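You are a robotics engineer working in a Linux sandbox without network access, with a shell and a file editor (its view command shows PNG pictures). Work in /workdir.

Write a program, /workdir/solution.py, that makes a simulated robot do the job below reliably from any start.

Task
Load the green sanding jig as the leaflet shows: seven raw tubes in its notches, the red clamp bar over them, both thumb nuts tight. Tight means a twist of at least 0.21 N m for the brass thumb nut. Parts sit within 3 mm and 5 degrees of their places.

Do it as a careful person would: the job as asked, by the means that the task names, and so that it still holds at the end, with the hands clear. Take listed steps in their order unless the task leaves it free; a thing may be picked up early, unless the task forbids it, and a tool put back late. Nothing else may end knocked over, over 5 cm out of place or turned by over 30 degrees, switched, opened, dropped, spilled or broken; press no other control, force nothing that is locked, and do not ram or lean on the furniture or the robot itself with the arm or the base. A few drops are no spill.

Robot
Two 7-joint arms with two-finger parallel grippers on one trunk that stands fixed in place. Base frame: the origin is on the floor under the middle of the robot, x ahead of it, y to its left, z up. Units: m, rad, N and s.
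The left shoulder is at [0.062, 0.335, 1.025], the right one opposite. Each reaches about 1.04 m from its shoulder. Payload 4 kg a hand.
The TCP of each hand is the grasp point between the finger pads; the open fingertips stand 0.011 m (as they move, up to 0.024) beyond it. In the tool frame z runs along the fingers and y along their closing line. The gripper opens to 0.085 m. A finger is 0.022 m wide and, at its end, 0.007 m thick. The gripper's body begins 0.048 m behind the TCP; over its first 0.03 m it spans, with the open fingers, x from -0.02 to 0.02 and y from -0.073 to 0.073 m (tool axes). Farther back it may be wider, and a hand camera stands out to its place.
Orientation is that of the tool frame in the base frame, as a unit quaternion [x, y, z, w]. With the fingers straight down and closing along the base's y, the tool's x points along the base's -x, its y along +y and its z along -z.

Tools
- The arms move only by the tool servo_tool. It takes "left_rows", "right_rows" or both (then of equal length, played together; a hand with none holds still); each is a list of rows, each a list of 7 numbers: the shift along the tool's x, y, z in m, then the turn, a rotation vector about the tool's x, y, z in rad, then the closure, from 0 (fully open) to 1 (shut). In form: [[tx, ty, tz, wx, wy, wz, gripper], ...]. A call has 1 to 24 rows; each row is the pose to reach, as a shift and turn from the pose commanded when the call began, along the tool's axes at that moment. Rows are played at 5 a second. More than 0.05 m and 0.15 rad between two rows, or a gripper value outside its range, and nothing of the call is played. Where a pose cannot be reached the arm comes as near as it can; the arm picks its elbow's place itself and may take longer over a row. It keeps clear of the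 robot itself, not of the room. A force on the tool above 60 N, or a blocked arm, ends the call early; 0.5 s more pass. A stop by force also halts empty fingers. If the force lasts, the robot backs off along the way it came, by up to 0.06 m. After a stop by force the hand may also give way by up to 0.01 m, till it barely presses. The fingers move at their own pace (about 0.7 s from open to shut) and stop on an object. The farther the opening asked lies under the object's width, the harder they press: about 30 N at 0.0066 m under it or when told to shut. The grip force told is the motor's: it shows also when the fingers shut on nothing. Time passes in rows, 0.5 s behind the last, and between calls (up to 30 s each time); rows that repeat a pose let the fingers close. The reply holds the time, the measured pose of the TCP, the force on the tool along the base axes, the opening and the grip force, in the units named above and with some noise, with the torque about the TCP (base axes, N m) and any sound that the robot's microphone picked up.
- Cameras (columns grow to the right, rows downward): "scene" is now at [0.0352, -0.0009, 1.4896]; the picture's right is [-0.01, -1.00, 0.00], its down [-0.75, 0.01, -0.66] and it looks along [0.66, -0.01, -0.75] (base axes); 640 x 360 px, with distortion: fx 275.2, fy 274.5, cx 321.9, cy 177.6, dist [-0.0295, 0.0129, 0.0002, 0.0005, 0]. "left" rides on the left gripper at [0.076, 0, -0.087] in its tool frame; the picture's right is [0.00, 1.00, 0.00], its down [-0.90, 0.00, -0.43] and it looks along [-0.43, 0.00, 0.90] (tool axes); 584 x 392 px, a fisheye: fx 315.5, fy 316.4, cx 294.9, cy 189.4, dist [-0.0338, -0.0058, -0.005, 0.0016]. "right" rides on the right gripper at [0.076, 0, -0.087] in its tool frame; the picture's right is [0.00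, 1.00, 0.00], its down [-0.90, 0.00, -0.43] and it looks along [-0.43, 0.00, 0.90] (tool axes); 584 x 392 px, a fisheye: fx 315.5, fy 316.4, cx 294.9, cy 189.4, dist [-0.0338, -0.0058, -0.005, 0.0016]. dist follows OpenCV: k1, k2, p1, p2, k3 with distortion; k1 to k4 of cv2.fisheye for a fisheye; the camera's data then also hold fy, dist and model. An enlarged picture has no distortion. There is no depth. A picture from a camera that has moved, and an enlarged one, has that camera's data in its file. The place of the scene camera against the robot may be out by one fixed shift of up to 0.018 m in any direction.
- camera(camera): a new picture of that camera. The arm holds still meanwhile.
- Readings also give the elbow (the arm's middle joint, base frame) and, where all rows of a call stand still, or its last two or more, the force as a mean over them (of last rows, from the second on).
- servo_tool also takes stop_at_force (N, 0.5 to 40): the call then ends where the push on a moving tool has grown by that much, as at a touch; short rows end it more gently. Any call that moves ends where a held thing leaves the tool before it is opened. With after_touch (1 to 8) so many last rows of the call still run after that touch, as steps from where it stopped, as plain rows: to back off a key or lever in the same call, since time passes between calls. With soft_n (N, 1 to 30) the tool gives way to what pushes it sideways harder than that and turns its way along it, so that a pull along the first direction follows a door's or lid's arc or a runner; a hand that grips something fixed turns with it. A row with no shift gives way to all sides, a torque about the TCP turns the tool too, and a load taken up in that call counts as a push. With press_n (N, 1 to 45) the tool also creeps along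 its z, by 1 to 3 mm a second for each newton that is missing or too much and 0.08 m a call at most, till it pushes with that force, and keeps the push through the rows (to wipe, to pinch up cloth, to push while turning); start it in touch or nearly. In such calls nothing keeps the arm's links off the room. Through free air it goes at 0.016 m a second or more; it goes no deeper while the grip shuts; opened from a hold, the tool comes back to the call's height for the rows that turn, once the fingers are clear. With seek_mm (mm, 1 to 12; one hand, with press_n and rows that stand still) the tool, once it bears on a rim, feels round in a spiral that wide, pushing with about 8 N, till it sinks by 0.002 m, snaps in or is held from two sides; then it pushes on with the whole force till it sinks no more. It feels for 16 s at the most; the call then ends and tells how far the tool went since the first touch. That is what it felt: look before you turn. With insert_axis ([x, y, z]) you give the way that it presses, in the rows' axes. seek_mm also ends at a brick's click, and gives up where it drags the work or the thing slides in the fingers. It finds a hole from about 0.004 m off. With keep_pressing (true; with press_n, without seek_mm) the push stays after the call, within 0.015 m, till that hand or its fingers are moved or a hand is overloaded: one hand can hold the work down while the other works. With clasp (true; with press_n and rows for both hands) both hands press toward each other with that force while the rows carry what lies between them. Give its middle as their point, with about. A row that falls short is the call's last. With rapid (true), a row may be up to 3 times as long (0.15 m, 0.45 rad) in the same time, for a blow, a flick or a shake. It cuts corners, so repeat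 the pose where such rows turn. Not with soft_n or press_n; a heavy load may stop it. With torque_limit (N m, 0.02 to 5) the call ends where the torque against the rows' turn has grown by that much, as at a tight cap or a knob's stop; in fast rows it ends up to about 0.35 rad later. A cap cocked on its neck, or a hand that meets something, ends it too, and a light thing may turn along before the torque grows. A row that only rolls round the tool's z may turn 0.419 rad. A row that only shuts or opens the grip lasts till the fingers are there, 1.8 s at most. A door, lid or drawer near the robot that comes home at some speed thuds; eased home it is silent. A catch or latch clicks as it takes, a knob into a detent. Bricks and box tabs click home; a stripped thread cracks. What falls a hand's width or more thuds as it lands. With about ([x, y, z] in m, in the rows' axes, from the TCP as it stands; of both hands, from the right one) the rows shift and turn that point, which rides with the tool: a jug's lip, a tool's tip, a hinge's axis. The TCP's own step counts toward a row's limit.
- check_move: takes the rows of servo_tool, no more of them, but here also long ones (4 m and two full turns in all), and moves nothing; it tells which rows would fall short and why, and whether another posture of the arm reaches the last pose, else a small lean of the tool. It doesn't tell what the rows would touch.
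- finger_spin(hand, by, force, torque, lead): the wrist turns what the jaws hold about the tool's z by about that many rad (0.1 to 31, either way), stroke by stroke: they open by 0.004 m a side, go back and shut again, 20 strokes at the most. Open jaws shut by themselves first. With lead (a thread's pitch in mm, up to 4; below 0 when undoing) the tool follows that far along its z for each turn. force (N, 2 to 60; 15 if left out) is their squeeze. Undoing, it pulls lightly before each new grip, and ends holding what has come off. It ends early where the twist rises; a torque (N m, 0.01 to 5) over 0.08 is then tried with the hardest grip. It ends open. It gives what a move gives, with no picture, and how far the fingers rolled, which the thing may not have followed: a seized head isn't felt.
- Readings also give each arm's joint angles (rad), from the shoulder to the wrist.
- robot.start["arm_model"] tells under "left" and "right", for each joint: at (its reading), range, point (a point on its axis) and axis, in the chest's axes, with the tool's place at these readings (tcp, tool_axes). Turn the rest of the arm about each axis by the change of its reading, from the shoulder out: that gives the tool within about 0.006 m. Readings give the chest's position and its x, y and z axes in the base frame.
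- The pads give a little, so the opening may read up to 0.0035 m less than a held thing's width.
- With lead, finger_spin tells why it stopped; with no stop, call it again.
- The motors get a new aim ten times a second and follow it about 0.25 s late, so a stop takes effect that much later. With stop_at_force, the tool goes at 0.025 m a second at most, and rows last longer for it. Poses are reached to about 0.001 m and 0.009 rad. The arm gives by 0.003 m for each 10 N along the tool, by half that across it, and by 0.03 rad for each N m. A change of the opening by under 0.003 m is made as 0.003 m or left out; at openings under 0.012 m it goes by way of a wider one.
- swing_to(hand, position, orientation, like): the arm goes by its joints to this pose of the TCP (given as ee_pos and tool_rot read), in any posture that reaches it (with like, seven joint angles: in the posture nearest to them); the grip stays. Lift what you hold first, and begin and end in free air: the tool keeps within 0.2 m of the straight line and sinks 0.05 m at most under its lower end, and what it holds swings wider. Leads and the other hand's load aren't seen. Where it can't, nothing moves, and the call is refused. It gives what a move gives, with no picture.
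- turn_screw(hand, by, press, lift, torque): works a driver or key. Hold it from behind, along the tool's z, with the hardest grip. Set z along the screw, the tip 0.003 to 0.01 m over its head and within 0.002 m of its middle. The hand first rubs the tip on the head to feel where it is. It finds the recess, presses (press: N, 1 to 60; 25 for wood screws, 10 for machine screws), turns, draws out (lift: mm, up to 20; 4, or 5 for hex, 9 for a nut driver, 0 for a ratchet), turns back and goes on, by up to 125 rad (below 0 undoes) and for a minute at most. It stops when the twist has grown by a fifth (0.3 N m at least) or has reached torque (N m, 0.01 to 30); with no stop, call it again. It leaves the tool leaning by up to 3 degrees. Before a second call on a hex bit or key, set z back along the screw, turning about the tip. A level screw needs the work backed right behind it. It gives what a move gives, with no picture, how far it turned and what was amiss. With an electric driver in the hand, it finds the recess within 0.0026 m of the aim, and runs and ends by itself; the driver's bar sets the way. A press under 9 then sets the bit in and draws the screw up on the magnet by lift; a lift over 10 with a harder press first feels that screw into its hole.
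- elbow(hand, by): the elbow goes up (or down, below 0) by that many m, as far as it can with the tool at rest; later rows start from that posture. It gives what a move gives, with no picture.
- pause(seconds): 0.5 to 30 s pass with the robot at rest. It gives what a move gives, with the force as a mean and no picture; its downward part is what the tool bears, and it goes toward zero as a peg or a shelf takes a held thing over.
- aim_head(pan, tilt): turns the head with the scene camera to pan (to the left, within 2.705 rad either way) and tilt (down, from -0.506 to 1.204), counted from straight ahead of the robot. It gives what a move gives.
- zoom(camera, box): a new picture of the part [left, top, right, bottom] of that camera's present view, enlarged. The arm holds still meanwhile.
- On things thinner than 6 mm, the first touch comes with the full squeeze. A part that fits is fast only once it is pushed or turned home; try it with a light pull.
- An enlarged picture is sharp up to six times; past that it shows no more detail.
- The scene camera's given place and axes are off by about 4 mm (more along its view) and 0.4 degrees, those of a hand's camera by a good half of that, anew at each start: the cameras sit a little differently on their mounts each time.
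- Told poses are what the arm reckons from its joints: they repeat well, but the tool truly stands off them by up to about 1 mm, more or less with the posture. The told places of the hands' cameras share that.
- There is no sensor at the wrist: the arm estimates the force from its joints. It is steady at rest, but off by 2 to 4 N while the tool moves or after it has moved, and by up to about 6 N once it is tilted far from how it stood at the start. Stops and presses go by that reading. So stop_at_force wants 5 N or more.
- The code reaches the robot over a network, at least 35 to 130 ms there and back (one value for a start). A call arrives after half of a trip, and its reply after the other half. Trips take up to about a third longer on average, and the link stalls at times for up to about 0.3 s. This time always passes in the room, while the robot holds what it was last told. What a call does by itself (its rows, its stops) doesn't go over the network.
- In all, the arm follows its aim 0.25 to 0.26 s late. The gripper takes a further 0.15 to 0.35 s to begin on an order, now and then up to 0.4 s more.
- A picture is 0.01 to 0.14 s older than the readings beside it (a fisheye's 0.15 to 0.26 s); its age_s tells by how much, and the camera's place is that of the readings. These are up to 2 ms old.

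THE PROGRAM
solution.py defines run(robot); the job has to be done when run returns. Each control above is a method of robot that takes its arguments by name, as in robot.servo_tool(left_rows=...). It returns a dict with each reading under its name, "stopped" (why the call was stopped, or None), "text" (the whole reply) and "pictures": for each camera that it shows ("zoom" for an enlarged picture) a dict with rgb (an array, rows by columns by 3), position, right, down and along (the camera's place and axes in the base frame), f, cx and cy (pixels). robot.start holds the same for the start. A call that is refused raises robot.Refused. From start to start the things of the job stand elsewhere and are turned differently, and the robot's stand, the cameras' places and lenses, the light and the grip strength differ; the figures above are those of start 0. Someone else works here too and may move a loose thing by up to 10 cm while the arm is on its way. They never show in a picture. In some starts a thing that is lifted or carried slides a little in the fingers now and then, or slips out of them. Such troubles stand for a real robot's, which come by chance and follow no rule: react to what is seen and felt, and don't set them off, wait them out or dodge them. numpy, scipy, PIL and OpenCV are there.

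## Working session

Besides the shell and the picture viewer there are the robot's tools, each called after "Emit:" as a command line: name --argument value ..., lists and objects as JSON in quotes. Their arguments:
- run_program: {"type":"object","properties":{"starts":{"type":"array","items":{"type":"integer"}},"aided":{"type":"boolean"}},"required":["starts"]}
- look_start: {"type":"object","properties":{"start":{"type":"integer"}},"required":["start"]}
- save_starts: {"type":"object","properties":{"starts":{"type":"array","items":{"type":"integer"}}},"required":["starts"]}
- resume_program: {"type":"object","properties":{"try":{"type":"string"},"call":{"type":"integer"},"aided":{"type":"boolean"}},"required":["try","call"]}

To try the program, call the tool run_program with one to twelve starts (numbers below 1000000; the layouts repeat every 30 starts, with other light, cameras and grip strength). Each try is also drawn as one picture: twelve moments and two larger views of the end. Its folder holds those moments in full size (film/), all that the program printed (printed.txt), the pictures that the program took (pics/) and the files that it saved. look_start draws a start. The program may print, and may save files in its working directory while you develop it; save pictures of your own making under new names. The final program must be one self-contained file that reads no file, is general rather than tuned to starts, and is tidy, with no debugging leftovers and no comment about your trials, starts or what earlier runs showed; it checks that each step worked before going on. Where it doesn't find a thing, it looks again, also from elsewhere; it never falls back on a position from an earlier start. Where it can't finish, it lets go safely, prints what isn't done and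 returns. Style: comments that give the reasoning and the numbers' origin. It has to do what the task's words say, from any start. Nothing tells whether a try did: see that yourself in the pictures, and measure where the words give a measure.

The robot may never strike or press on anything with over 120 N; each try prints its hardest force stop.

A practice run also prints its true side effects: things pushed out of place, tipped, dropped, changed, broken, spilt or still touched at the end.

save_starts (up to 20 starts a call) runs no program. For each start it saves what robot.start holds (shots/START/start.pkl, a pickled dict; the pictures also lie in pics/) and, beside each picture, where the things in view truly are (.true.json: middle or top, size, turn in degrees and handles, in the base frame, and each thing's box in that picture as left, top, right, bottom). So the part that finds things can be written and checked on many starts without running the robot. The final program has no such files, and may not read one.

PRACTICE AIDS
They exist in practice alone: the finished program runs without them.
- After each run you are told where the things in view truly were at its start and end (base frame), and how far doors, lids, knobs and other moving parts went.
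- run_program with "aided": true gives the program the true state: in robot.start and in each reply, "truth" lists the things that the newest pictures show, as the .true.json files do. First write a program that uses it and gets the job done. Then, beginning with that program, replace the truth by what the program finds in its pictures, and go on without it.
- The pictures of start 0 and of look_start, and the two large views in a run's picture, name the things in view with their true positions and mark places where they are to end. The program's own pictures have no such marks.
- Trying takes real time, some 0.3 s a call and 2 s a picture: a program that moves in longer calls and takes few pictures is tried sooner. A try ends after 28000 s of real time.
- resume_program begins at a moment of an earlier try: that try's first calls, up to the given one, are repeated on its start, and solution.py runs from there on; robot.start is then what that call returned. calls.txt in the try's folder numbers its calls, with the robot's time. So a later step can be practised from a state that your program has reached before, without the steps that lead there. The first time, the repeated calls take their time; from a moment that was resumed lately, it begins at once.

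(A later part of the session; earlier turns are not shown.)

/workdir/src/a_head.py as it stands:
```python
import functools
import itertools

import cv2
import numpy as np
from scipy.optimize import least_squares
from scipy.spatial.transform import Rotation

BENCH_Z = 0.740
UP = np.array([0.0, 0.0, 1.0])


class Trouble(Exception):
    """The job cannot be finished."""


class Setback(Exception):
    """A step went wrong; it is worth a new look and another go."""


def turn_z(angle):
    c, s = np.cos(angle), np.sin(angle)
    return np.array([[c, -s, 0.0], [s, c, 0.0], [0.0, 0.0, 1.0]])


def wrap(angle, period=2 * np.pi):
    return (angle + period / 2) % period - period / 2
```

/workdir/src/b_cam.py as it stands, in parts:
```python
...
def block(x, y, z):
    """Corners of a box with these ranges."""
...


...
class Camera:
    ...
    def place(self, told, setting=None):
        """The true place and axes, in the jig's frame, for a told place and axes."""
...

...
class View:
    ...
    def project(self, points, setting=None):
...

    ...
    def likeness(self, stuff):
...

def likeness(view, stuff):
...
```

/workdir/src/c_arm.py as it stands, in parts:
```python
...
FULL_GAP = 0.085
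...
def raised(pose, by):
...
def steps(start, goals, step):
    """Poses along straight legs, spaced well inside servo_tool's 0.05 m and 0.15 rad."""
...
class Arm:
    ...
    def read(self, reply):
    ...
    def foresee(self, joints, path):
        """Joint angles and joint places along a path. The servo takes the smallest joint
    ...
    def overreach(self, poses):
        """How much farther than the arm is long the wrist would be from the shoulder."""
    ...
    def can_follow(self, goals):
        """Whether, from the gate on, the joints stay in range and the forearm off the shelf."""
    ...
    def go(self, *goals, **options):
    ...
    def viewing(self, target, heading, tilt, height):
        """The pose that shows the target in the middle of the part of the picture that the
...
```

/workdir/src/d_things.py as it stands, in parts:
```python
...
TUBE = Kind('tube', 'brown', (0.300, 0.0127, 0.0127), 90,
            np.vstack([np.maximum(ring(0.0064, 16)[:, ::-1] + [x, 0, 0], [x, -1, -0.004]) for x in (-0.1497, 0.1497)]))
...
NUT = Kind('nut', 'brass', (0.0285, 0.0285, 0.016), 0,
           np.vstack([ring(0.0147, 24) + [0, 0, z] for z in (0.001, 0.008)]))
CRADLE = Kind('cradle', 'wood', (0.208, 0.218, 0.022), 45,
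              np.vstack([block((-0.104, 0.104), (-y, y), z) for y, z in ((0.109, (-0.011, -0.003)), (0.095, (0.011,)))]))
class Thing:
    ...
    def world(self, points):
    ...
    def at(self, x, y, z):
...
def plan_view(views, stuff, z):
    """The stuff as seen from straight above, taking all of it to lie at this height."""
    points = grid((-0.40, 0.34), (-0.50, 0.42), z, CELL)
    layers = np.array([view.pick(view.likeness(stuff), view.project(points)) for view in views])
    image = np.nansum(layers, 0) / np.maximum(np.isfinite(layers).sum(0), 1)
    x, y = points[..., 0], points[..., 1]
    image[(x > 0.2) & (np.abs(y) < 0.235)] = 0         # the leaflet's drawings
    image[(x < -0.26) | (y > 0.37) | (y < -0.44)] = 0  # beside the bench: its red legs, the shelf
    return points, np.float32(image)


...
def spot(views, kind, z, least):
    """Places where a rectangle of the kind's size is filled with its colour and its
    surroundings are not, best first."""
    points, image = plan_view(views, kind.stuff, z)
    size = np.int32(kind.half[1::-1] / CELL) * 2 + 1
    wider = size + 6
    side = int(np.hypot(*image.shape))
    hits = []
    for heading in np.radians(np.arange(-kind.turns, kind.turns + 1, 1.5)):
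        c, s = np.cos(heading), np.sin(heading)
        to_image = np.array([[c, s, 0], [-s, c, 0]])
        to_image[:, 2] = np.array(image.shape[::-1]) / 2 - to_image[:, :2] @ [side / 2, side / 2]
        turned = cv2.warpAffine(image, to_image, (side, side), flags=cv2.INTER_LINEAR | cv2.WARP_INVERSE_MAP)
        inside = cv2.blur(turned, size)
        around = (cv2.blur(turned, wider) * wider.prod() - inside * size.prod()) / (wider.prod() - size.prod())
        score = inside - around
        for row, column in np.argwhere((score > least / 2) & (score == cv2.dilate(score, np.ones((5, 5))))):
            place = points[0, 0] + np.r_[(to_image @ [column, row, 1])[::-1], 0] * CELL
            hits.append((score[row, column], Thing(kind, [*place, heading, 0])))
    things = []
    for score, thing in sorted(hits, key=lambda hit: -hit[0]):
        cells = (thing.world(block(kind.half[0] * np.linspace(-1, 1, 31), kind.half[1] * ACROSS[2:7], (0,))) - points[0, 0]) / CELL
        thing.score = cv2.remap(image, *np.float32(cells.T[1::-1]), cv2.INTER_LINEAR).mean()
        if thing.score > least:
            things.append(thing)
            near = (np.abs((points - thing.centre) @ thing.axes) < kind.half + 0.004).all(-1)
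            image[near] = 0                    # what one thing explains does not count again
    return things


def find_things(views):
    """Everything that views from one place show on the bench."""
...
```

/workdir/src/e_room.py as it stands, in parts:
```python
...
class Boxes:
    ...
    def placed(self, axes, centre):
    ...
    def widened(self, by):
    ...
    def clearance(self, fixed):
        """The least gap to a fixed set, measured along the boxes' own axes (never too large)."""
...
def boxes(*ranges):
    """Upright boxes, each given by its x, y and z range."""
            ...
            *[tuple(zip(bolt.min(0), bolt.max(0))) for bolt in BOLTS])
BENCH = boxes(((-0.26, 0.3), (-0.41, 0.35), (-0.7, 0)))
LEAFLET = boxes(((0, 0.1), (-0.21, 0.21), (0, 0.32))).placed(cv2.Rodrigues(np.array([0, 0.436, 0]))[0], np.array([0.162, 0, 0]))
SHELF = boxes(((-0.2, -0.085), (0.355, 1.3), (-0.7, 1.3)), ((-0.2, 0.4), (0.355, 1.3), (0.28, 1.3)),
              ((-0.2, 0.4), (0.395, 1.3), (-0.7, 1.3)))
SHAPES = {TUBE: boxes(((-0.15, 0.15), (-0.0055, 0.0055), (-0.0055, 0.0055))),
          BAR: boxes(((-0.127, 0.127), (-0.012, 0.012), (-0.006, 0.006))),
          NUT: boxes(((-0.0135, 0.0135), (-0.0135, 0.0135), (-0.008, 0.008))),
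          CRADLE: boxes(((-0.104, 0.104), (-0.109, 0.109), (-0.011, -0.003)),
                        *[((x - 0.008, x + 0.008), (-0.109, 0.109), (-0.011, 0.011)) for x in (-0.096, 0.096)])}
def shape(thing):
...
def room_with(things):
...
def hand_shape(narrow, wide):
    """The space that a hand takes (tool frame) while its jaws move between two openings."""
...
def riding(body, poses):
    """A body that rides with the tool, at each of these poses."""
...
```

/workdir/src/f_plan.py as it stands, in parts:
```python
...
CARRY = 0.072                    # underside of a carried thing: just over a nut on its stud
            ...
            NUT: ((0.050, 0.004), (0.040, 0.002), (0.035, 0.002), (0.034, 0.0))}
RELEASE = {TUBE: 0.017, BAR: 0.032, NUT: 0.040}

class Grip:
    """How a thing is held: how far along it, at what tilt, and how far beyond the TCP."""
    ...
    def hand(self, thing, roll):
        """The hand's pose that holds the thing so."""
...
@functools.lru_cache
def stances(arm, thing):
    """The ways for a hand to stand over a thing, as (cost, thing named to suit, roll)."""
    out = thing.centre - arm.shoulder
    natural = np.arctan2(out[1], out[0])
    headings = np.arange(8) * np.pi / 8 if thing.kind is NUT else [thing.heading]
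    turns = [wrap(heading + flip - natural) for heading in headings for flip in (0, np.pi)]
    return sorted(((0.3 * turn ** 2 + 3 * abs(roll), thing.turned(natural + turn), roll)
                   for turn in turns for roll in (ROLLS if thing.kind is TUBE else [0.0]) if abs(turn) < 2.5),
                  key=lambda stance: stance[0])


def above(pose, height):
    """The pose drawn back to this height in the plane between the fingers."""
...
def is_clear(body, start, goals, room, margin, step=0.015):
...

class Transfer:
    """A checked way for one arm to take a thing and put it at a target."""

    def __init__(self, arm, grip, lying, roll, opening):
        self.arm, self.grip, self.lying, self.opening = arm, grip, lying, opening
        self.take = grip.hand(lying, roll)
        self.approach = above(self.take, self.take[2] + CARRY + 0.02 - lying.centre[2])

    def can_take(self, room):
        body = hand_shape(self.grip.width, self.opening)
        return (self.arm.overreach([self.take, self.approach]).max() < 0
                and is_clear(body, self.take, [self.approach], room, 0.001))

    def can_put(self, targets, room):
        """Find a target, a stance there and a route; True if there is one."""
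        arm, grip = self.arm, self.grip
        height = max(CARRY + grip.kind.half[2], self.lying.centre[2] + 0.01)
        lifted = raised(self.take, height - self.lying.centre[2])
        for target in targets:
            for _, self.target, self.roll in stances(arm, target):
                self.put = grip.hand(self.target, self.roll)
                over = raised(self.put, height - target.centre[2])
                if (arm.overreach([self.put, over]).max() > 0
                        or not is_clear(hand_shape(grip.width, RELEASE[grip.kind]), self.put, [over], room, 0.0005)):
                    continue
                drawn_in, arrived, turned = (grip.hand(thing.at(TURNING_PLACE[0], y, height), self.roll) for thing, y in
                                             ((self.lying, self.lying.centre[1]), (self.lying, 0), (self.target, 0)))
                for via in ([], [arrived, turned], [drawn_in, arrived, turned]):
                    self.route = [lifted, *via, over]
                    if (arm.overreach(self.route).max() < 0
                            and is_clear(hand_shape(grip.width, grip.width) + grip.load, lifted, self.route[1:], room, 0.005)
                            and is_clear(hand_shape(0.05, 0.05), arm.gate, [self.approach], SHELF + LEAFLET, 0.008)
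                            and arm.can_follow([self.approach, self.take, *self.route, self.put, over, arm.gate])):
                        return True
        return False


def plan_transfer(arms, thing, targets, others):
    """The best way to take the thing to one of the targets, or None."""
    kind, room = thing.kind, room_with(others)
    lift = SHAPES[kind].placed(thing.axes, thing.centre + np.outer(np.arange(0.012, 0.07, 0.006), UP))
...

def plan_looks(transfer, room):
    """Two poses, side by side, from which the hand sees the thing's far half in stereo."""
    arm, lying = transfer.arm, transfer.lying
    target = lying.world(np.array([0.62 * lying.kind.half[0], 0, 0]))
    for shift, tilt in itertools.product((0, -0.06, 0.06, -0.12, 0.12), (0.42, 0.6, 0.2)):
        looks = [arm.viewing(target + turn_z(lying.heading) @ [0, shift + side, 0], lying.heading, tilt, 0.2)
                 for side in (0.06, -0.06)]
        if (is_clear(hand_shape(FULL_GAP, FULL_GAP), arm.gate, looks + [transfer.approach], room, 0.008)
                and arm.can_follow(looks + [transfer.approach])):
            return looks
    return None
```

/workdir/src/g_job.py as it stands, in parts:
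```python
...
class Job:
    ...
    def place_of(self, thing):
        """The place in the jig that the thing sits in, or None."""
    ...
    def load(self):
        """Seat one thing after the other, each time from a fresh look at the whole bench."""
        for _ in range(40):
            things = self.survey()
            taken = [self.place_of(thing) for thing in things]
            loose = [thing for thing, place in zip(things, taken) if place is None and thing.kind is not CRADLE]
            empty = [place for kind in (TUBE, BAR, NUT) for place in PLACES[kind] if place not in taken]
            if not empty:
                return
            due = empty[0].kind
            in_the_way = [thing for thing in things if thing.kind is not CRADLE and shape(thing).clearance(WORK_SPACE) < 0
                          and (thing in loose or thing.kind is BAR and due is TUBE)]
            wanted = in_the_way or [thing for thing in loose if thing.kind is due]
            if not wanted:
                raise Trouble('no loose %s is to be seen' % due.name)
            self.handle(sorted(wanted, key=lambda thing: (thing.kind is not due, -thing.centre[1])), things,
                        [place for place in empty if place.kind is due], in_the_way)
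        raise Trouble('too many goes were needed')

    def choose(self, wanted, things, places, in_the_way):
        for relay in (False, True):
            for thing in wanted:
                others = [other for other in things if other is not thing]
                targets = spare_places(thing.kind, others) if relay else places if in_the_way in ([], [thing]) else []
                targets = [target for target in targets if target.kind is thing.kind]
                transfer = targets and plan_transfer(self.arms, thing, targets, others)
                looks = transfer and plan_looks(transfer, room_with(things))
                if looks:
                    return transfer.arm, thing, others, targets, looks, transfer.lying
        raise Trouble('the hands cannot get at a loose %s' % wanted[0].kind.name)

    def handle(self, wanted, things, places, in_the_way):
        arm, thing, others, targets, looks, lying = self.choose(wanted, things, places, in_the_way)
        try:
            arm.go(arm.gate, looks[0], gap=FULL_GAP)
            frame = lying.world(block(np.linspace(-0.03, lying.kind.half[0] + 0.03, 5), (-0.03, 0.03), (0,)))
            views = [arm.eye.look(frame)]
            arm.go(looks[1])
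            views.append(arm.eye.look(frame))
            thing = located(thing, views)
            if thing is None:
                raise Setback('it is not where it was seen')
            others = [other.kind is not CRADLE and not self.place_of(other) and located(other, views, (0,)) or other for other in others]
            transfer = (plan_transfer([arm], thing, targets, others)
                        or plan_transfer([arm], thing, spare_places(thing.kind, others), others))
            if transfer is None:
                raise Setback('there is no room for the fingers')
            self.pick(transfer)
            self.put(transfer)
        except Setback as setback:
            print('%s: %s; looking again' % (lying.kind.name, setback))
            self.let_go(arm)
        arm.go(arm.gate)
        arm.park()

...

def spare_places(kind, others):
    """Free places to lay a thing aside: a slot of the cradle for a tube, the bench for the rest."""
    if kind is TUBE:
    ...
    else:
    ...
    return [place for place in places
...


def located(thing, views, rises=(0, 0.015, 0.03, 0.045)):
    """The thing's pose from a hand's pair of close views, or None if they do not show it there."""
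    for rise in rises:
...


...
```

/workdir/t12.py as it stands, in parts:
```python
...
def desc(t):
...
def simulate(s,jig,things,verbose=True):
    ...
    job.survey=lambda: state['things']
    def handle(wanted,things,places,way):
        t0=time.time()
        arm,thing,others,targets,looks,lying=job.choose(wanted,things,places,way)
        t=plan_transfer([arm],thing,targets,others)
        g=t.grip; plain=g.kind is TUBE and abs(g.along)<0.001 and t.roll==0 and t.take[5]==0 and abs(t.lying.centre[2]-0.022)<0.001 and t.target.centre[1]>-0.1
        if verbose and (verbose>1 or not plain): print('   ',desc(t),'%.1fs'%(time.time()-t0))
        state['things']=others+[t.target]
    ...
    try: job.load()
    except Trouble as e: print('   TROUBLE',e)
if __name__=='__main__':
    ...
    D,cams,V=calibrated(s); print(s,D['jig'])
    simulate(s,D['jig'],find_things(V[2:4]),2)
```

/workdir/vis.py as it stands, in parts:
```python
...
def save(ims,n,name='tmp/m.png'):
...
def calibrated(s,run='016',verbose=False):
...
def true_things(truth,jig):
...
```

```bash
cd /workdir && python3 - <<'E'
s=open('src/f_plan.py').read()
a=s.index("class Transfer:"); b=s.index("def plan_looks")
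s=s[:a]+'''class Transfer:
    """A way for one arm to take a thing, carry it over a target and put it there."""

    def __init__(self, arm, grip, opening, source, goal):
        self.arm, self.grip, self.opening = arm, grip, opening
        (self.lying, take_roll), (self.target, self.roll) = source, goal
        self.take, self.put = grip.hand(self.lying, take_roll), grip.hand(self.target, self.roll)
        self.height = max(CARRY + 2 * grip.kind.half[2], self.lying.centre[2] + 0.01)
        self.approach = above(self.take, self.take[2] + self.height + 0.01 - self.lying.centre[2])
        self.route = None

    def find_route(self, room):
        """Take the straight way if it is free, else turn the thing at the turning place."""
        arm, grip = self.arm, self.grip
        lifted = raised(self.take, self.height - self.lying.centre[2])
        over = raised(self.put, self.height - self.target.centre[2])
        drawn_in, arrived, turned = (grip.hand(thing.at(TURNING_X, y, self.height), self.roll) for thing, y in
                                     ((self.lying, self.lying.centre[1]), (self.lying, 0), (self.target, 0)))
        if is_clear(hand_shape(0.05, 0.05), arm.gate, [self.approach], SHELF + LEAFLET, 0.008):
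            for route in ([lifted, over], [lifted, arrived, turned, over], [lifted, drawn_in, arrived, turned, over]):
                if (arm.overreach(route).max() < 0
                        and is_clear(hand_shape(grip.width, grip.width) + grip.load, lifted, route[1:], room, 0.005)
                        and arm.can_follow([self.approach, self.take, *route, self.put, over, arm.gate])):
                    self.route = route
                    return True
        return False


def plan_transfer(arms, thing, targets, others):
    """The best way to take the thing to one of the targets (earlier ones preferred), or None."""
    kind, room = thing.kind, room_with(others)
    lift = SHAPES[kind].placed(thing.axes, thing.centre + np.outer(np.arange(0.012, 0.07, 0.006), UP))
    if any(lift.clearance(shape(other)) < -0.001 for other in others if other.kind is not CRADLE):
        return None                            # something lies on top of it

    def fits(arm, grip, stance, opening, margin):
        pose = grip.hand(*stance)
        top = above(pose, CARRY + 0.035)
        return (arm.overreach([pose, top]).max() < 0
                and is_clear(hand_shape(grip.width, opening), pose, [top], room.widened(margin), 0.0008))

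    @functools.lru_cache(None)
    def goals(arm, grip):
        options = sorted(((rank + cost, goal) for rank, target in enumerate(targets) for cost, goal in stances(arm, target)),
                         key=lambda option: option[0])
        return list(itertools.islice((option for option in options if fits(arm, grip, option[1], RELEASE[kind], 0)), 3))

    # Best first: a way to take it is checked only when its turn comes, then paired with ways to put it.
    queue, tie = [], itertools.count()
    offsets = [0] if kind is NUT else np.arange(-6, 7) / 7.5 * kind.half[0]
    for along, tilt, (beyond, shallow) in itertools.product(offsets, TILTS, DEPTHS):
        grip = Grip(kind, along, tilt, beyond)
        for arm in arms:
            cost = 250 * along ** 2 + 10 * abs(along) + 1.5 * tilt + shallow + 3 * np.hypot(*(thing.centre - arm.shoulder)[:2])
            queue += [(cost + awkward + narrow, next(tie), arm, grip, source, spare, margin, None)
                      for awkward, source in stances(arm, thing) for spare, margin, narrow in OPENINGS]
    heapq.heapify(queue)
    paired = set()
    while queue:
        cost, _, arm, grip, source, spare, margin, goal = heapq.heappop(queue)
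        if goal is not None:
            transfer = Transfer(arm, grip, grip.width + spare, source, goal)
            if transfer.find_route(room):
                return transfer
        elif (arm, grip.along, grip.tilt, source) not in paired and fits(arm, grip, source, grip.width + spare, margin):
            paired.add((arm, grip.along, grip.tilt, source))
            for extra, goal in goals(arm, grip):
                heapq.heappush(queue, (cost + extra, next(tie), arm, grip, source, spare, margin, goal))
    return None


'''+s[b:]
a=s.index("CARRY = "); b=s.index("RELEASE = ")
s=s[:a]+'''CARRY = 0.070                    # top of a nut on its stud; things are carried just over that
TURNING_X = -0.05                # over the jig at this x, a long thing turns clear of leaflet and shelf
TILTS = (0.0, 0.15, 0.3, 0.45, 0.6)
ROLLS = (0.0, 0.2, -0.2, 0.4, -0.4)
# How far beyond the TCP the thing's middle lies (the fingertips are at 0.024), with its cost.
DEPTHS = ((0.0175, 0), (0.0195, 0.2), (0.0215, 0.6), (0.0232, 1.5))
# How much wider than the thing the jaws come down, the room wanted beside them, and the cost.
OPENINGS = ((0.018, 0.004, 0), (0.011, 0.002, 0.1), (0.0065, 0.0015, 0.25), (0.0055, 0, 1.5))
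'''+s[b:]
s=s.replace("return sorted(((0.3 * turn ** 2 + 3 * abs(roll), thing.turned(natural + turn), roll)\n                   for turn in turns for roll in (ROLLS if thing.kind is TUBE else [0.0]) if abs(turn) < 2.5),\n                  key=lambda stance: stance[0])",
"return [(0.3 * turn ** 2 + 5 * abs(roll), (thing.turned(natural + turn), roll))\n            for turn in turns for roll in (ROLLS if thing.kind is TUBE else [0.0]) if abs(turn) < 2.5]")
s=s.replace("as (cost, thing named to suit, roll)","as (cost, (thing with the hand's heading, roll))")
open('src/f_plan.py','w').write(s)
s=open('src/a_head.py').read()
s=s.replace("import itertools","import heapq\nimport itertools")
open('src/a_head.py','w').write(s)
E
python3 t12.py 21 16 0 27
```

```text
21 [0.685, -0.022000000000000002, 0]
    tube[-67  29  16]: r a0 t0.00 b19.5 o24 h85 r0.0 ->y-165 h0 r0.0 v0 0.1s
    tube[29  3 16]: r a-20 t0.15 b21.5 o31 h80 r0.0 ->y84 h0 r0.0 v0 0.1s
    tube[   0 -164   21]: r a0 t0.15 b17.5 o19 h0 r0.0 ->y56 h-0 r0.0 v0 0.1s
    tube[   0 -196   22]: r a0 t0.15 b17.5 o31 h0 r0.0 ->y28 h-0 r0.0 v0 0.1s
    tube[   0 -259   22]: r a0 t0.15 b17.5 o19 h0 r0.0 ->y0 h0 r0.0 v0 0.1s
    tube[   0 -290   22]: r a0 t0.00 b17.5 o19 h0 r0.0 ->y-28 h0 r0.0 v0 0.1s
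    tube[   0 -321   22]: r a0 t0.00 b17.5 o19 h0 r0.0 ->y-56 h0 r0.0 v0 0.1s
    tube[   0 -351   22]: r a0 t0.00 b17.5 o31 h-0 r0.0 ->y-84 h0 r0.0 v0 0.1s
    bar[-10 180   6]: l a0 t0.00 b19.5 o42 h-2 r0.0 ->y0 h-90 r0.0 v0 0.1s
   TROUBLE the hands cannot get at a loose nut
16 [0.685, 0.078, 0]
    tube[ -14 -173   22]: r a0 t0.45 b17.5 o19 h1 r0.0 ->y84 h-0 r0.0 v0 0.2s
    tube[ -13 -204   22]: r a-20 t0.30 b17.5 o19 h1 r0.0 ->y56 h0 r0.0 v0 0.2s
    tube[ -12 -235   22]: r a0 t0.30 b17.5 o19 h1 r0.0 ->y28 h0 r0.0 v0 0.1s
    tube[ -12 -267   22]: r a0 t0.30 b17.5 o19 h1 r0.0 ->y0 h0 r0.0 v0 0.1s
    tube[ -11 -298   22]: r a0 t0.15 b17.5 o19 h1 r0.0 ->y-28 h0 r0.0 v0 0.1s
    tube[ -10 -329   22]: r a0 t0.15 b17.5 o31 h1 r0.0 ->y-56 h-0 r0.0 v0 0.1s
    tube[  77 -384    6]: r a40 t0.15 b21.5 o24 h4 r0.0 ->y-84 h0 r0.0 v0 0.2s
    bar[-55 214   6]: l a0 t0.00 b19.5 o42 h-3 r0.0 ->y0 h-90 r0.0 v0 0.1s
    nut[-142  297    7]: r a0 t0.60 b23.2 o46 h45 r0.0 ->y113 h68 r0.0 v0 1.0s
    nut[-22 270   7]: l a0 t0.00 b17.5 o46 h0 r0.0 ->y-113 h-45 r0.0 v0 0.1s
0 [0.735, -0.022000000000000002, 0]
    tube[ -20 -166   22]: r a-20 t0.30 b17.5 o19 h-2 r0.0 ->y84 h-0 r0.0 v0 0.2s
    tube[ -22 -197   22]: r a0 t0.30 b17.5 o19 h-2 r0.0 ->y56 h-0 r0.0 v0 0.1s
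    tube[ -23 -228   22]: r a0 t0.30 b17.5 o19 h-2 r0.0 ->y28 h-0 r0.0 v0 0.1s
    tube[ -25 -259   22]: r a0 t0.30 b17.5 o19 h-2 r0.0 ->y0 h-0 r0.0 v0 0.1s
    tube[ -26 -291   22]: r a0 t0.15 b17.5 o19 h-2 r0.0 ->y-28 h0 r0.0 v0 0.1s
    tube[ -27 -322   22]: r a0 t0.15 b17.5 o31 h-2 r0.0 ->y-56 h-0 r0.0 v0 0.1s
    tube[ -14 -361    6]: r a80 t0.30 b21.5 o31 h-2 r0.0 ->y-84 h0 r0.0 v0 0.6s
    bar[ 19 179   6]: l a-17 t0.00 b19.5 o42 h2 r0.0 ->y0 h-90 r0.0 v0 0.1s
    nut[-29 278   7]: l a0 t0.30 b19.5 o46 h23 r0.0 ->y113 h-23 r0.0 v0 0.3s
    nut[-152  249    7]: l a0 t0.15 b19.5 o46 h-23 r0.0 ->y-113 h-45 r0.0 v0 0.1s
27 [0.685, 0.028, 0]
    tube[   0 -164   22]: r a0 t0.30 b17.5 o19 h-0 r0.0 ->y84 h0 r0.0 v0 0.1s
    tube[   0 -195   22]: r a0 t0.30 b17.5 o19 h-0 r0.0 ->y56 h-0 r0.0 v0 0.1s
    tube[   0 -226   22]: r a0 t0.15 b17.5 o19 h0 r0.0 ->y28 h0 r0.0 v0 0.1s
    tube[  -1 -258   22]: r a0 t0.15 b17.5 o19 h0 r0.0 ->y0 h-0 r0.0 v0 0.1s
    tube[  -1 -288   22]: r a0 t0.15 b17.5 o31 h0 r0.0 ->y-28 h0 r0.0 v0 0.1s
    tube[  -1 -353   22]: r a0 t0.00 b17.5 o31 h0 r0.0 ->y-56 h-0 r0.0 v0 0.1s
    tube[  50 -385    6]: r a0 t0.00 b21.5 o18 h-1 r0.0 ->y-84 h0 r0.0 v0 0.2s
   TROUBLE the hands cannot get at a loose bar
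```

```bash
cd /workdir && sed -i 's/(arm, grip.along, grip.tilt, source)/(arm, grip, source)/g' src/f_plan.py && cat > t13.py <<'E'
exec(open('t12.py').read().split("if __name__")[0])
old=plan_looks
def plan_looks(t,room):
    r=old(t,room)
    if r is None:
        print('no looks',desc(t)); arm,lying=t.arm,t.lying
        target = lying.world(np.array([0.62 * lying.kind.half[0], 0, 0]))
        for shift, tilt in itertools.product((0, -0.06,), (0.42,0.2)):
            looks = [arm.viewing(target + turn_z(lying.heading) @ [0, shift + side, 0], lying.heading, tilt, 0.2) for side in (0.06, -0.06)]
            print(shift,tilt,riding(hand_shape(.085,.085),steps(arm.gate,looks+[t.approach],0.015)).clearance(room),arm.can_follow(looks+[t.approach]),np.array([j for j,_ in arm.foresee(arm.gate_joints,steps(arm.gate,looks,0.03))]).min(0))
    return r
for s in (21,27):
    D,cams,V=calibrated(s); print(s,D['jig'])
    simulate(s,D['jig'],find_things(V[2:4]),0)
D,cams,V=calibrated(0); T=true_things(D['truth'],D['jig'])
print([t.pose*1000 for t in T if t.kind is CRADLE],[t.pose*1000 for t in spot(V[2:4],CRADLE,0.011,0.45)],find_things(V[2:4])[0].pose*1000)
E
python3 t13.py
```

```text
21 [0.685, -0.022000000000000002, 0]
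no looks nut[-116  270    7]: l a0 t0.15 b19.5 o46 h-0 r0.0 ->y113 h-23 r0.0 v0
0 0.42 -0.025909258566319912 False [ 0.1   0.34 -0.06  1.94  0.12  0.02 -0.53]
0 0.2 -0.04780034244754267 False [ 0.    0.36 -0.07  1.88  0.09  0.49 -0.47]
-0.06 0.42 0.007517346785615206 False [ 0.36  0.35 -0.05  1.95  0.14  0.05 -0.78]
-0.06 0.2 0.007517346785615206 True [ 0.17  0.38 -0.07  1.8   0.1   0.5  -0.57]
no looks nut[ 12 241   7]: l a0 t0.00 b17.5 o46 h0 r0.0 ->y113 h-23 r0.0 v0
0 0.42 -0.019329914749507557 False [ 0.11  0.38 -0.06  1.74  0.11  0.26 -0.52]
0 0.2 -0.0050558071319183745 False [ 0.06  0.39 -0.07  1.39  0.09  0.72 -0.47]
-0.06 0.42 0.03717008525049248 False [ 0.28  0.39 -0.06  1.65  0.12  0.3  -0.66]
-0.06 0.2 0.03717008525049248 False [ 0.18  0.4  -0.07  1.3   0.1   0.75 -0.49]
no looks nut[-116  270    7]: l a0 t0.15 b19.5 o46 h-0 r0.0 ->y170 h-23 r0.0 v0
0 0.42 -0.025909258566319912 False [ 0.1   0.34 -0.06  1.94  0.12  0.02 -0.53]
0 0.2 -0.04780034244754267 False [ 0.    0.36 -0.07  1.88  0.09  0.49 -0.47]
-0.06 0.42 0.007517346785615206 False [ 0.36  0.35 -0.05  1.95  0.14  0.05 -0.78]
-0.06 0.2 0.007517346785615206 True [ 0.17  0.38 -0.07  1.8   0.1   0.5  -0.57]
no looks nut[ 12 241   7]: l a0 t0.00 b17.5 o46 h0 r0.0 ->y170 h-23 r0.0 v0
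0 0.42 -0.019329914749507557 False [ 0.11  0.38 -0.06  1.74  0.11  0.26 -0.52]
0 0.2 -0.0050558071319183745 False [ 0.06  0.39 -0.07  1.39  0.09  0.72 -0.47]
-0.06 0.42 0.03717008525049248 False [ 0.28  0.39 -0.06  1.65  0.12  0.3  -0.66]
-0.06 0.2 0.03717008525049248 False [ 0.18  0.4  -0.07  1.3   0.1   0.75 -0.49]
   TROUBLE the hands cannot get at a loose nut
27 [0.685, 0.028, 0]
   TROUBLE the hands cannot get at a loose bar
[array([ -25.  , -259.  ,   11.  ,  -34.91,    0.  ])] [array([ -65.27, -254.45,   11.  ,  -52.36,    0.  ])] [ -60.43 -254.25   11.    -25.18   -0.  ]
```

```bash
cd /workdir && cat > t8.py <<'E'
exec(open('vis.py').read())
ims=[]
def wire(v,B,col,im):
    for c,a,h in zip(B.centres,B.axes,B.halves):
        P=block(*np.outer(h,(-1,1)))@a.T+c
        P[:,2]=np.clip(P[:,2],-0.1,0.35); P[:,1]=np.minimum(P[:,1],0.45)
        p=np.int32(v.project(P))
        for i in range(8):
            for j in (1,2,4):
                if i&j==0: cv2.line(im,tuple(p[i]),tuple(p[i|j]),col,1)
for s in (0,27):
    D,cams,V=calibrated(s)
    im=V[0].rgb.copy(); wire(V[0],boxes(((-0.14,-0.09),(0.36,0.41),(-0.1,0.35))),(0,255,0),im); wire(V[0],BENCH,(255,0,0),im); wire(V[0],LEAFLET,(0,0,255),im)
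    ims+=[im,V[2].likeness('wood')]
    print([ (t.kind.name,t.pose*1000) for t in true_things(D['truth'],D['jig']) if t.kind is not TUBE])
save(ims,2)
E
python3 t8.py
```

```text
[('bar', array([ 20.  , 179.  ,   6.  ,  34.91,   0.  ])), ('nut', array([ -151.  ,   250.  ,     8.  , -1396.26,     0.  ])), ('nut', array([  -27.  ,   279.  ,     8.  , -1815.14,     0.  ])), ('cradle', array([ -25.  , -259.  ,   11.  ,  -34.91,    0.  ]))]
[('bar', array([-23.  , 303.  ,   6.  , 139.63,   0.  ])), ('nut', array([ 75.  , 195.  ,   8.  , 610.87,   0.  ])), ('nut', array([ -111.  ,   193.  ,     8.  , -1466.08,     0.  ])), ('cradle', array([   0., -258.,   11.,    0.,    0.]))]
```

View /workdir/tmp/m.png

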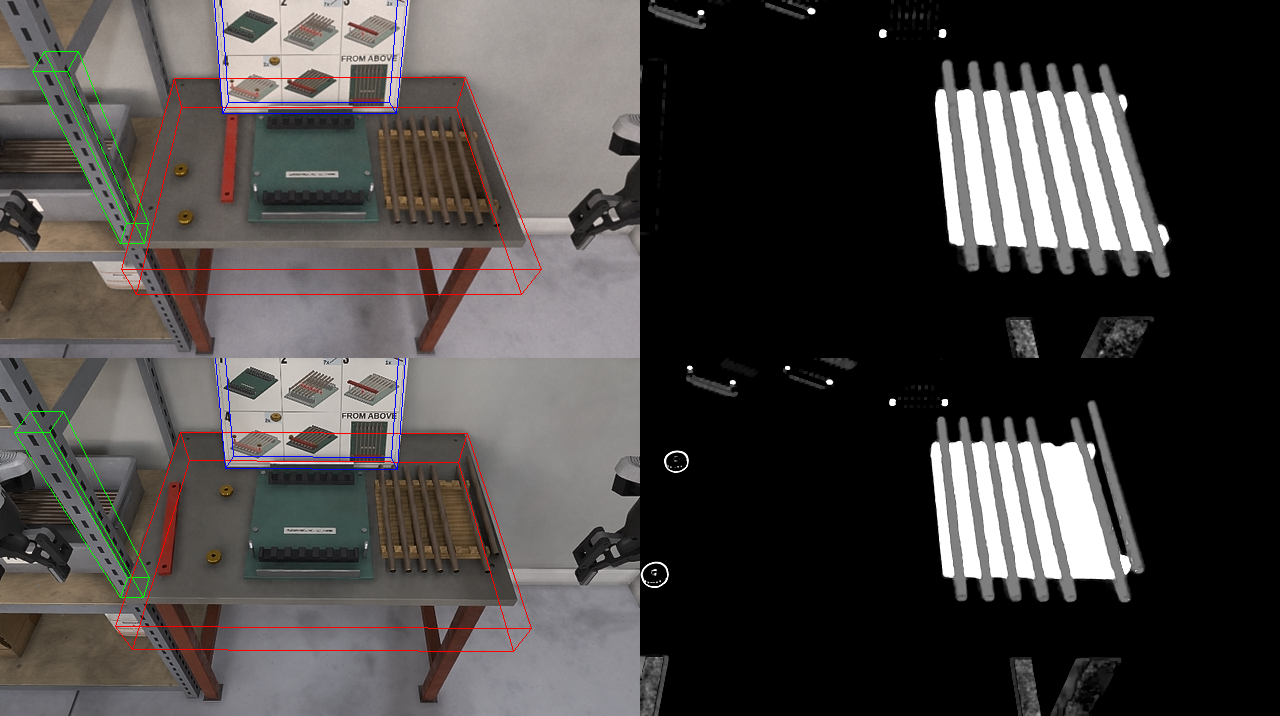

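```bash
cd /workdir && python3 - <<'E'
s=open('src/d_things.py').read()
s=s.replace("wider = size + 6","wider = size + 2 * max(3, size.min() // 4)")
s=s.replace("(x < -0.26) | (y > 0.37) | (y < -0.44)","(x < -0.25) | (y > 0.37) | (y < -0.44)")
open('src/d_things.py','w').write(s)
s=open('src/e_room.py').read()
s=s.replace("((-0.26, 0.3), (-0.41, 0.35), (-0.7, 0))","((-0.2, 0.29), (-0.403, 0.347), (-0.7, 0))")
s=s.replace("""boxes(((-0.2, -0.085), (0.355, 1.3), (-0.7, 1.3)), ((-0.2, 0.4), (0.355, 1.3), (0.28, 1.3)),
              ((-0.2, 0.4), (0.395, 1.3), (-0.7, 1.3)))""","""boxes(((-0.148, -0.085), (0.355, 1.3), (-0.7, 1.3)), ((-0.148, 0.4), (0.355, 1.3), (0.28, 1.3)),
              ((-0.148, 0.4), (0.395, 1.3), (-0.7, 1.3)))""")
open('src/e_room.py','w').write(s)
s=open('src/f_plan.py').read()
s=s.replace("def stances(arm, thing):","def stances(arm, thing, rolls):").replace("for roll in (ROLLS if thing.kind is TUBE else [0.0]) if","for roll in rolls if")
s=s.replace("stances(arm, target))","stances(arm, target, ROLLS if kind is TUBE else (0,)))").replace("stances(arm, thing) for","stances(arm, thing, ROLLS if kind is TUBE else ROLLS[:3]) for")
s=s.replace("ROLLS = (0.0, 0.2, -0.2, 0.4, -0.4)","ROLLS = (0.0, 0.12, -0.12, 0.25, -0.25, 0.4, -0.4)")
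a=s.index("    for shift, tilt in itertools.product((0, -0.06")
s=s[:a]+'''    for turn, shift, tilt in itertools.product((0, 0.6, -0.6), (0, -0.06, 0.06, -0.12, 0.12), (0.4, 0.2, 0.6)):
        looks = [arm.viewing(target + turn_z(lying.heading) @ [0, shift + side, 0], lying.heading + turn, tilt, 0.2)
                 for side in (0.06, -0.06)]
        if (is_clear(hand_shape(FULL_GAP, FULL_GAP), arm.gate, looks + [transfer.approach], room, 0.005)
                and arm.can_follow(looks + [transfer.approach])):
            return looks
    return None
'''
open('src/f_plan.py','w').write(s)
E
python3 t9.py | tail -5;  python3 t12.py 0 1 6 11 12 16 18 21 23 24 27 29 | grep -v "r a0 t0... b17.5 o.. h.* r0.0 ->y.* r0.0 v0"
```

```text
cradle 11 [-0.25  0.14 -0.    1.02  0.  ] [0.49 0.33 0.   5.47 0.  ] [1.41 0.85 0.   9.17 0.  ]
tube 69 [-0.52 -0.45  0.05  1.19 -1.7 ] [0.58 0.52 0.   5.11 4.09] [ 1.52  2.01  0.05 13.66  8.45]
bar 12 [-1.81  0.39  0.   -0.34  1.44] [6.63 0.44 0.   5.05 3.18] [23.73  1.1   0.    8.09  8.28]
nut 24 [-1.51 -0.33 -0.    0.    0.  ] [0.61 0.37 0.   0.   0.  ] [2.86 0.91 0.   0.   0.  ]
tubex 15 [-0.37  0.62 -0.72 -3.58  2.74] [1.4  1.31 1.18 8.81 6.85] [ 2.57  2.67  2.65 22.2  15.97]
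0 [0.735, -0.022000000000000002, 0]
    tube[ -20 -166   22]: r a-20 t0.30 b17.5 o19 h-2 r0.0 ->y84 h-0 r0.0 v0 0.3s
    bar[ 19 179   6]: l a-17 t0.00 b19.5 o42 h2 r0.0 ->y0 h-90 r0.0 v0 0.1s
    nut[-29 278   7]: l a0 t0.15 b19.5 o46 h0 r0.0 ->y113 h-23 r0.0 v0 0.3s
    nut[-152  249    7]: l a0 t0.15 b19.5 o46 h-23 r0.0 ->y-113 h-45 r0.0 v0 0.1s
1 [0.685, 0.028, 0]
    tube[-74  73  16]: l a0 t0.15 b21.5 o18 h-96 r0.0 ->y84 h-0 r0.0 v0 0.7s
    bar[-25 167   6]: l a0 t0.00 b19.5 o42 h1 r0.0 ->y0 h-90 r0.0 v0 0.1s
    nut[-157  248    7]: l a0 t0.00 b17.5 o46 h0 r0.0 ->y113 h-23 r0.0 v0 0.8s
   TROUBLE the hands cannot get at a loose nut
6 [0.685, 0.028, 0]
    tube[-49  42  16]: l a0 t0.00 b19.5 o31 h-103 r0.0 ->y84 h-0 r0.0 v0 0.1s
    tube[  24 -381    6]: r a0 t0.00 b23.2 o19 h-2 r0.2 ->y-84 h-0 r0.0 v0 0.7s
    bar[-70 198   6]: l a0 t0.00 b19.5 o42 h27 r0.0 ->y0 h-90 r0.0 v0 0.1s
    nut[ 98 215   7]: l a0 t0.15 b19.5 o46 h0 r0.0 ->y113 h-23 r0.0 v0 1.6s
    nut[-108  302    7]: l a0 t0.45 b21.5 o46 h90 r0.0 ->y-113 h-45 r0.0 v0 0.5s
11 [0.685, 0.078, 0]
    tube[49 86 16]: l a0 t0.00 b19.5 o31 h-75 r0.0 ->y84 h-0 r0.0 v0 0.1s
    tube[   0 -164   22]: l a0 t0.30 b17.5 o19 h-0 r0.0 ->y56 h-0 r0.0 v0 0.2s
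    bar[-89 191   5]: l a0 t0.00 b19.5 o42 h-17 r0.0 ->y0 h-90 r0.0 v0 0.1s
    nut[ 34 273   7]: l a0 t0.00 b17.5 o46 h-0 r0.0 ->y113 h-23 r0.0 v0 0.1s
    nut[-123  269    7]: l a0 t0.00 b17.5 o46 h-0 r0.0 ->y-113 h-45 r0.0 v0 0.1s
12 [0.735, 0.128, 0]
    tube[ 5 53 16]: l a0 t0.00 b19.5 o31 h-61 r0.0 ->y84 h-0 r0.0 v0 0.1s
    tube[ -65 -208   22]: l a0 t0.15 b17.5 o19 h2 r0.0 ->y56 h0 r0.0 v0 0.1s
    tube[ -64 -239   22]: l a0 t0.30 b17.5 o19 h2 r0.0 ->y28 h0 r0.0 v0 0.2s
    tube[ -63 -270   22]: l a0 t0.45 b17.5 o19 h2 r0.0 ->y0 h0 r0.0 v0 0.3s
    tube[ -62 -301   22]: l a0 t0.45 b17.5 o19 h2 r0.0 ->y-28 h0 r0.0 v0 0.5s
    tube[ -61 -332   22]: r a-20 t0.30 b17.5 o19 h2 r0.0 ->y-56 h-0 r0.0 v0 0.2s
    bar[ 23 183   6]: l a0 t0.00 b19.5 o42 h0 r0.0 ->y0 h-90 r0.0 v0 0.1s
    nut[-86 296   7]: l a0 t0.45 b21.5 o46 h90 r0.0 ->y113 h23 r0.0 v0 0.5s
    nut[ 99 243   7]: l a0 t0.30 b19.5 o46 h-0 r0.0 ->y-113 h-23 r0.0 v0 0.1s
16 [0.685, 0.078, 0]
    tube[ -13 -204   22]: r a-20 t0.30 b17.5 o19 h1 r0.0 ->y56 h0 r0.0 v0 0.3s
    tube[  77 -384    6]: r a40 t0.15 b21.5 o24 h4 r0.0 ->y-84 h0 r0.0 v0 0.2s
    bar[-55 214   6]: l a0 t0.00 b19.5 o42 h-3 r0.0 ->y0 h-90 r0.0 v0 0.1s
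    nut[-142  297    7]: r a0 t0.60 b23.2 o46 h45 r0.0 ->y113 h68 r0.0 v0 1.7s
    nut[-22 270   7]: l a0 t0.00 b17.5 o46 h0 r0.0 ->y-113 h-45 r0.0 v0 0.1s
18 [0.685, 0.028, 0]
    tube[-35  71  16]: l a0 t0.00 b19.5 o31 h-46 r0.0 ->y84 h-0 r0.0 v0 0.1s
    bar[-34 171   6]: l a0 t0.00 b19.5 o42 h1 r0.0 ->y0 h-90 r0.0 v0 0.1s
    nut[  5 226   7]: l a0 t0.00 b17.5 o46 h-0 r0.0 ->y113 h-23 r0.0 v0 0.1s
    nut[-78 223   7]: l a0 t0.00 b17.5 o46 h0 r0.0 ->y-113 h-45 r0.0 v0 0.1s
21 [0.685, -0.022000000000000002, 0]
    tube[-67  29  16]: r a0 t0.00 b19.5 o24 h85 r0.0 ->y-165 h0 r0.0 v0 0.1s
    tube[29  3 16]: r a-20 t0.15 b21.5 o31 h80 r0.0 ->y84 h0 r0.0 v0 0.1s
    bar[-10 180   6]: l a0 t0.00 b19.5 o42 h-2 r0.0 ->y0 h-90 r0.0 v0 0.1s
    nut[-116  270    7]: l a0 t0.00 b17.5 o46 h-0 r0.0 ->y113 h-23 r0.0 v0 0.1s
    nut[ 12 241   7]: l a0 t0.00 b17.5 o46 h0 r0.0 ->y-113 h-45 r0.0 v0 0.1s
23 [0.685, -0.022000000000000002, 0]
    tube[-49  92  16]: r a-20 t0.00 b21.5 o31 h119 r-0.1 ->y-167 h-1 r0.0 v0 0.4s
    tube[85  4 16]: r a-120 t0.15 b23.2 o31 h90 r-0.1 ->y-198 h-1 r0.0 v0 5.3s
    bar[-47 193   6]: l a0 t0.00 b19.5 o42 h-4 r0.0 ->y0 h-90 r0.0 v0 0.1s
    nut[-24 284   7]: l a0 t0.00 b19.5 o40 h0 r0.1 ->y113 h-23 r0.0 v0 0.9s
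    nut[150 260   7]: l a0 t0.30 b19.5 o40 h23 r0.0 ->y-113 h-45 r0.0 v0 0.3s
24 [0.685, -0.07200000000000001, 0]
    tube[  -3 -149    6]: r a60 t0.00 b23.2 o18 h2 r0.0 ->y28 h0 r0.4 v0 2.9s
    bar[-37 166   5]: l a0 t0.00 b19.5 o35 h1 r0.0 ->y0 h-90 r0.0 v0 0.1s
    nut[ 41 293   7]: l a0 t0.30 b23.2 o46 h0 r0.1 ->y113 h-23 r0.0 v0 2.4s
    nut[145 241   7]: l a0 t0.45 b21.5 o40 h23 r0.0 ->y-113 h-45 r0.0 v0 0.8s
27 [0.685, 0.028, 0]
    tube[  50 -385    6]: r a0 t0.00 b21.5 o18 h-1 r0.0 ->y-84 h0 r0.0 v0 0.3s
    bar[-22 303   6]: l a17 t0.15 b23.2 o35 h8 r0.1 ->y0 h-90 r0.0 v0 0.6s
    nut[ 73 194   7]: l a0 t0.15 b19.5 o46 h-0 r0.0 ->y113 h-23 r0.0 v0 0.1s
    nut[-111  192    7]: l a0 t0.00 b17.5 o46 h-45 r0.0 ->y-113 h-45 r0.0 v0 0.1s
29 [0.685, 0.128, 0]
    tube[-54  55  16]: l a0 t0.00 b19.5 o31 h-102 r0.0 ->y84 h0 r0.0 v0 0.1s
    tube[ -17 -201   22]: l a0 t0.15 b17.5 o19 h1 r0.0 ->y56 h0 r0.0 v0 2.2s
    tube[ -16 -262   22]: r a0 t0.30 b19.5 o19 h1 r0.0 ->y0 h0 r0.0 v0 2.2s
    tube[ -39 -146    6]: r a-120 t0.00 b21.5 o19 h1 r0.1 ->y-169 h1 r0.0 v0 4.3s
    bar[ -9 180   6]: l a0 t0.00 b19.5 o42 h-2 r0.0 ->y0 h-90 r0.0 v0 0.1s
    nut[ 44 293   7]: l a0 t0.00 b17.5 o46 h0 r0.0 ->y113 h0 r0.0 v0 0.1s
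    nut[-42 273   7]: l a0 t0.00 b17.5 o46 h-0 r0.0 ->y-113 h-23 r0.0 v0 0.1s
```

```bash
cd /workdir && python3 - <<'E'
s=open('src/f_plan.py').read()
s=s.replace('''def plan_transfer(arms, thing, targets, others):
    """The best way to take the thing to one of the targets (earlier ones preferred), or None."""
    kind, room = thing.kind, room_with(others)
''','''def plan_transfer(arms, thing, places, others, bound=20):
    """The best way to take the thing to one of the places (earlier ones preferred) or, failing
    that, to lay it aside where it is easier to take. None if all cost more than the bound."""
    kind, room = thing.kind, room_with(others)
    targets = [(rank, place) for rank, place in enumerate(places) if place.kind is kind]
    targets += [(RELAY_COST + 0.2 * rank, place) for rank, place in enumerate(spare_places(kind, others))]
''')
s=s.replace("for rank, target in enumerate(targets) for cost","for rank, target in targets for cost")
s=s.replace("    while queue:\n","    while queue and queue[0][0] < bound:\n")
s=s.replace("Transfer(arm, grip, grip.width + spare, source, goal)","Transfer(arm, grip, grip.width + spare, source, goal, cost)")
s=s.replace("def __init__(self, arm, grip, opening, source, goal):\n        self.arm, self.grip, self.opening = arm, grip, opening","def __init__(self, arm, grip, opening, source, goal, cost):\n        self.arm, self.grip, self.opening, self.cost = arm, grip, opening, cost")
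s=s.replace("RELEASE = ","RELAY_COST = 3.0\nRELEASE = ")
g=open('src/g_job.py').read()
a=g.index("def spare_places"); b=g.index("def located")
s=s.replace("def plan_transfer",g[a:b]+"def plan_transfer"); g=g[:a]+g[b:]
a=g.index("    def choose"); b=g.index("        try:\n            arm.go(arm.gate, looks[0]")
g=g[:a]+'''    def choose(self, wanted, things, places):
        """The easiest of the wanted things, with a first plan for it and poses to look at it from."""
        best = None
        for bound in (5, 8, 20):
            for thing in wanted:
                others = [other for other in things if other is not thing]
                transfer = plan_transfer(self.arms, thing, places, others, best[0].cost - 0.2 if best else bound)
                looks = transfer and plan_looks(transfer, room_with(things))
                if looks:
                    best = transfer, thing, others, looks
            if best:
                return best
        raise Trouble('the hands cannot get at a loose %s' % wanted[0].kind.name)

    def handle(self, wanted, things, places):
        transfer, thing, others, looks = self.choose(wanted, things, places)
        arm, lying = transfer.arm, transfer.lying
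'''+g[b:]
g=g.replace('''            transfer = (plan_transfer([arm], thing, targets, others)
                        or plan_transfer([arm], thing, spare_places(thing.kind, others), others))
''','''            transfer = plan_transfer([arm], thing, places, others)
''')
g=g.replace('''            self.handle(sorted(wanted, key=lambda thing: (thing.kind is not due, -thing.centre[1])), things,
                        [place for place in empty if place.kind is due], in_the_way)''','''            places = [place for place in empty if place.kind is due and len(in_the_way) < 2]
            self.handle(sorted(wanted, key=lambda thing: -thing.centre[1]), things, places)''')
open('src/f_plan.py','w').write(s); open('src/g_job.py','w').write(g)
t=open('t12.py').read()
t=t.replace("def handle(wanted,things,places,way):","def handle(wanted,things,places):").replace("arm,thing,others,targets,looks,lying=job.choose(wanted,things,places,way)\n        t=plan_transfer([arm],thing,targets,others)","t,thing,others,looks=job.choose(wanted,things,places)")
t=t.replace("'%.1fs'%(time.time()-t0))","'c%.1f %.1fs'%(t.cost,time.time()-t0))")
t=t.replace("except Trouble as e: print('   TROUBLE',e)","except Trouble as e: print('   TROUBLE',e,[np.int32(t.pose*1000) for t in state['things'] if not job.place_of(t)])")
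t=t.replace("if verbose and (verbose>1 or not plain)","if verbose>1 or verbose and (t.cost>4 or time.time()-t0>3)").replace("V[2:4]),2)","V[2:4]),1)")
open('t12.py','w').write(t)
E
(python3 t12.py 0 1 6 11 12 16 > tmp/a.txt & python3 t12.py 18 21 23 24 27 29 > tmp/b.txt; wait); cat tmp/a.txt tmp/b.txt
```

```text
0 [0.735, -0.022000000000000002, 0]
1 [0.685, 0.028, 0]
    tube[-74  73  16]: l a0 t0.15 b21.5 o18 h-96 r0.0 ->y84 h-0 r0.0 v0 c4.6 0.4s
   TROUBLE the hands cannot get at a loose nut [array([ -19, -262,   11,  -45,    0], dtype=int32), array([-93, 326,   7,   0,   0], dtype=int32)]
6 [0.685, 0.028, 0]
    tube[  24 -381    6]: r a0 t0.00 b23.2 o19 h-2 r0.2 ->y-84 h-0 r0.0 v0 c5.0 0.6s
11 [0.685, 0.078, 0]
12 [0.735, 0.128, 0]
16 [0.685, 0.078, 0]
18 [0.685, 0.028, 0]
21 [0.685, -0.022000000000000002, 0]
    tube[-67  29  16]: r a0 t0.00 b19.5 o24 h85 r0.0 ->y-165 h0 r0.0 v0 c5.5 2.5s
23 [0.685, -0.022000000000000002, 0]
    tube[-49  92  16]: r a-20 t0.00 b21.5 o31 h119 r-0.1 ->y-167 h-1 r0.0 v0 c7.3 3.3s
    tube[85  4 16]: r a-120 t0.15 b23.2 o31 h90 r-0.1 ->y-198 h-1 r0.0 v0 c12.9 3.8s
24 [0.685, -0.07200000000000001, 0]
    tube[  -3 -149    6]: r a60 t0.00 b23.2 o18 h2 r0.0 ->y-84 h-0 r0.1 v0 c7.0 1.4s
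    nut[ 41 293   7]: l a0 t0.30 b23.2 o46 h0 r0.1 ->y-113 h-45 r0.0 v0 c4.6 1.1s
27 [0.685, 0.028, 0]
    tube[  50 -385    6]: r a0 t0.00 b21.5 o18 h-1 r0.0 ->y-84 h0 r0.0 v0 c4.2 0.2s
    bar[-22 303   6]: l a17 t0.15 b23.2 o35 h8 r0.1 ->y0 h-90 r0.0 v0 c4.8 0.3s
29 [0.685, 0.128, 0]
    tube[ -39 -146    6]: r a-120 t0.00 b21.5 o19 h1 r0.1 ->y-169 h1 r0.0 v0 c11.4 3.9s
```

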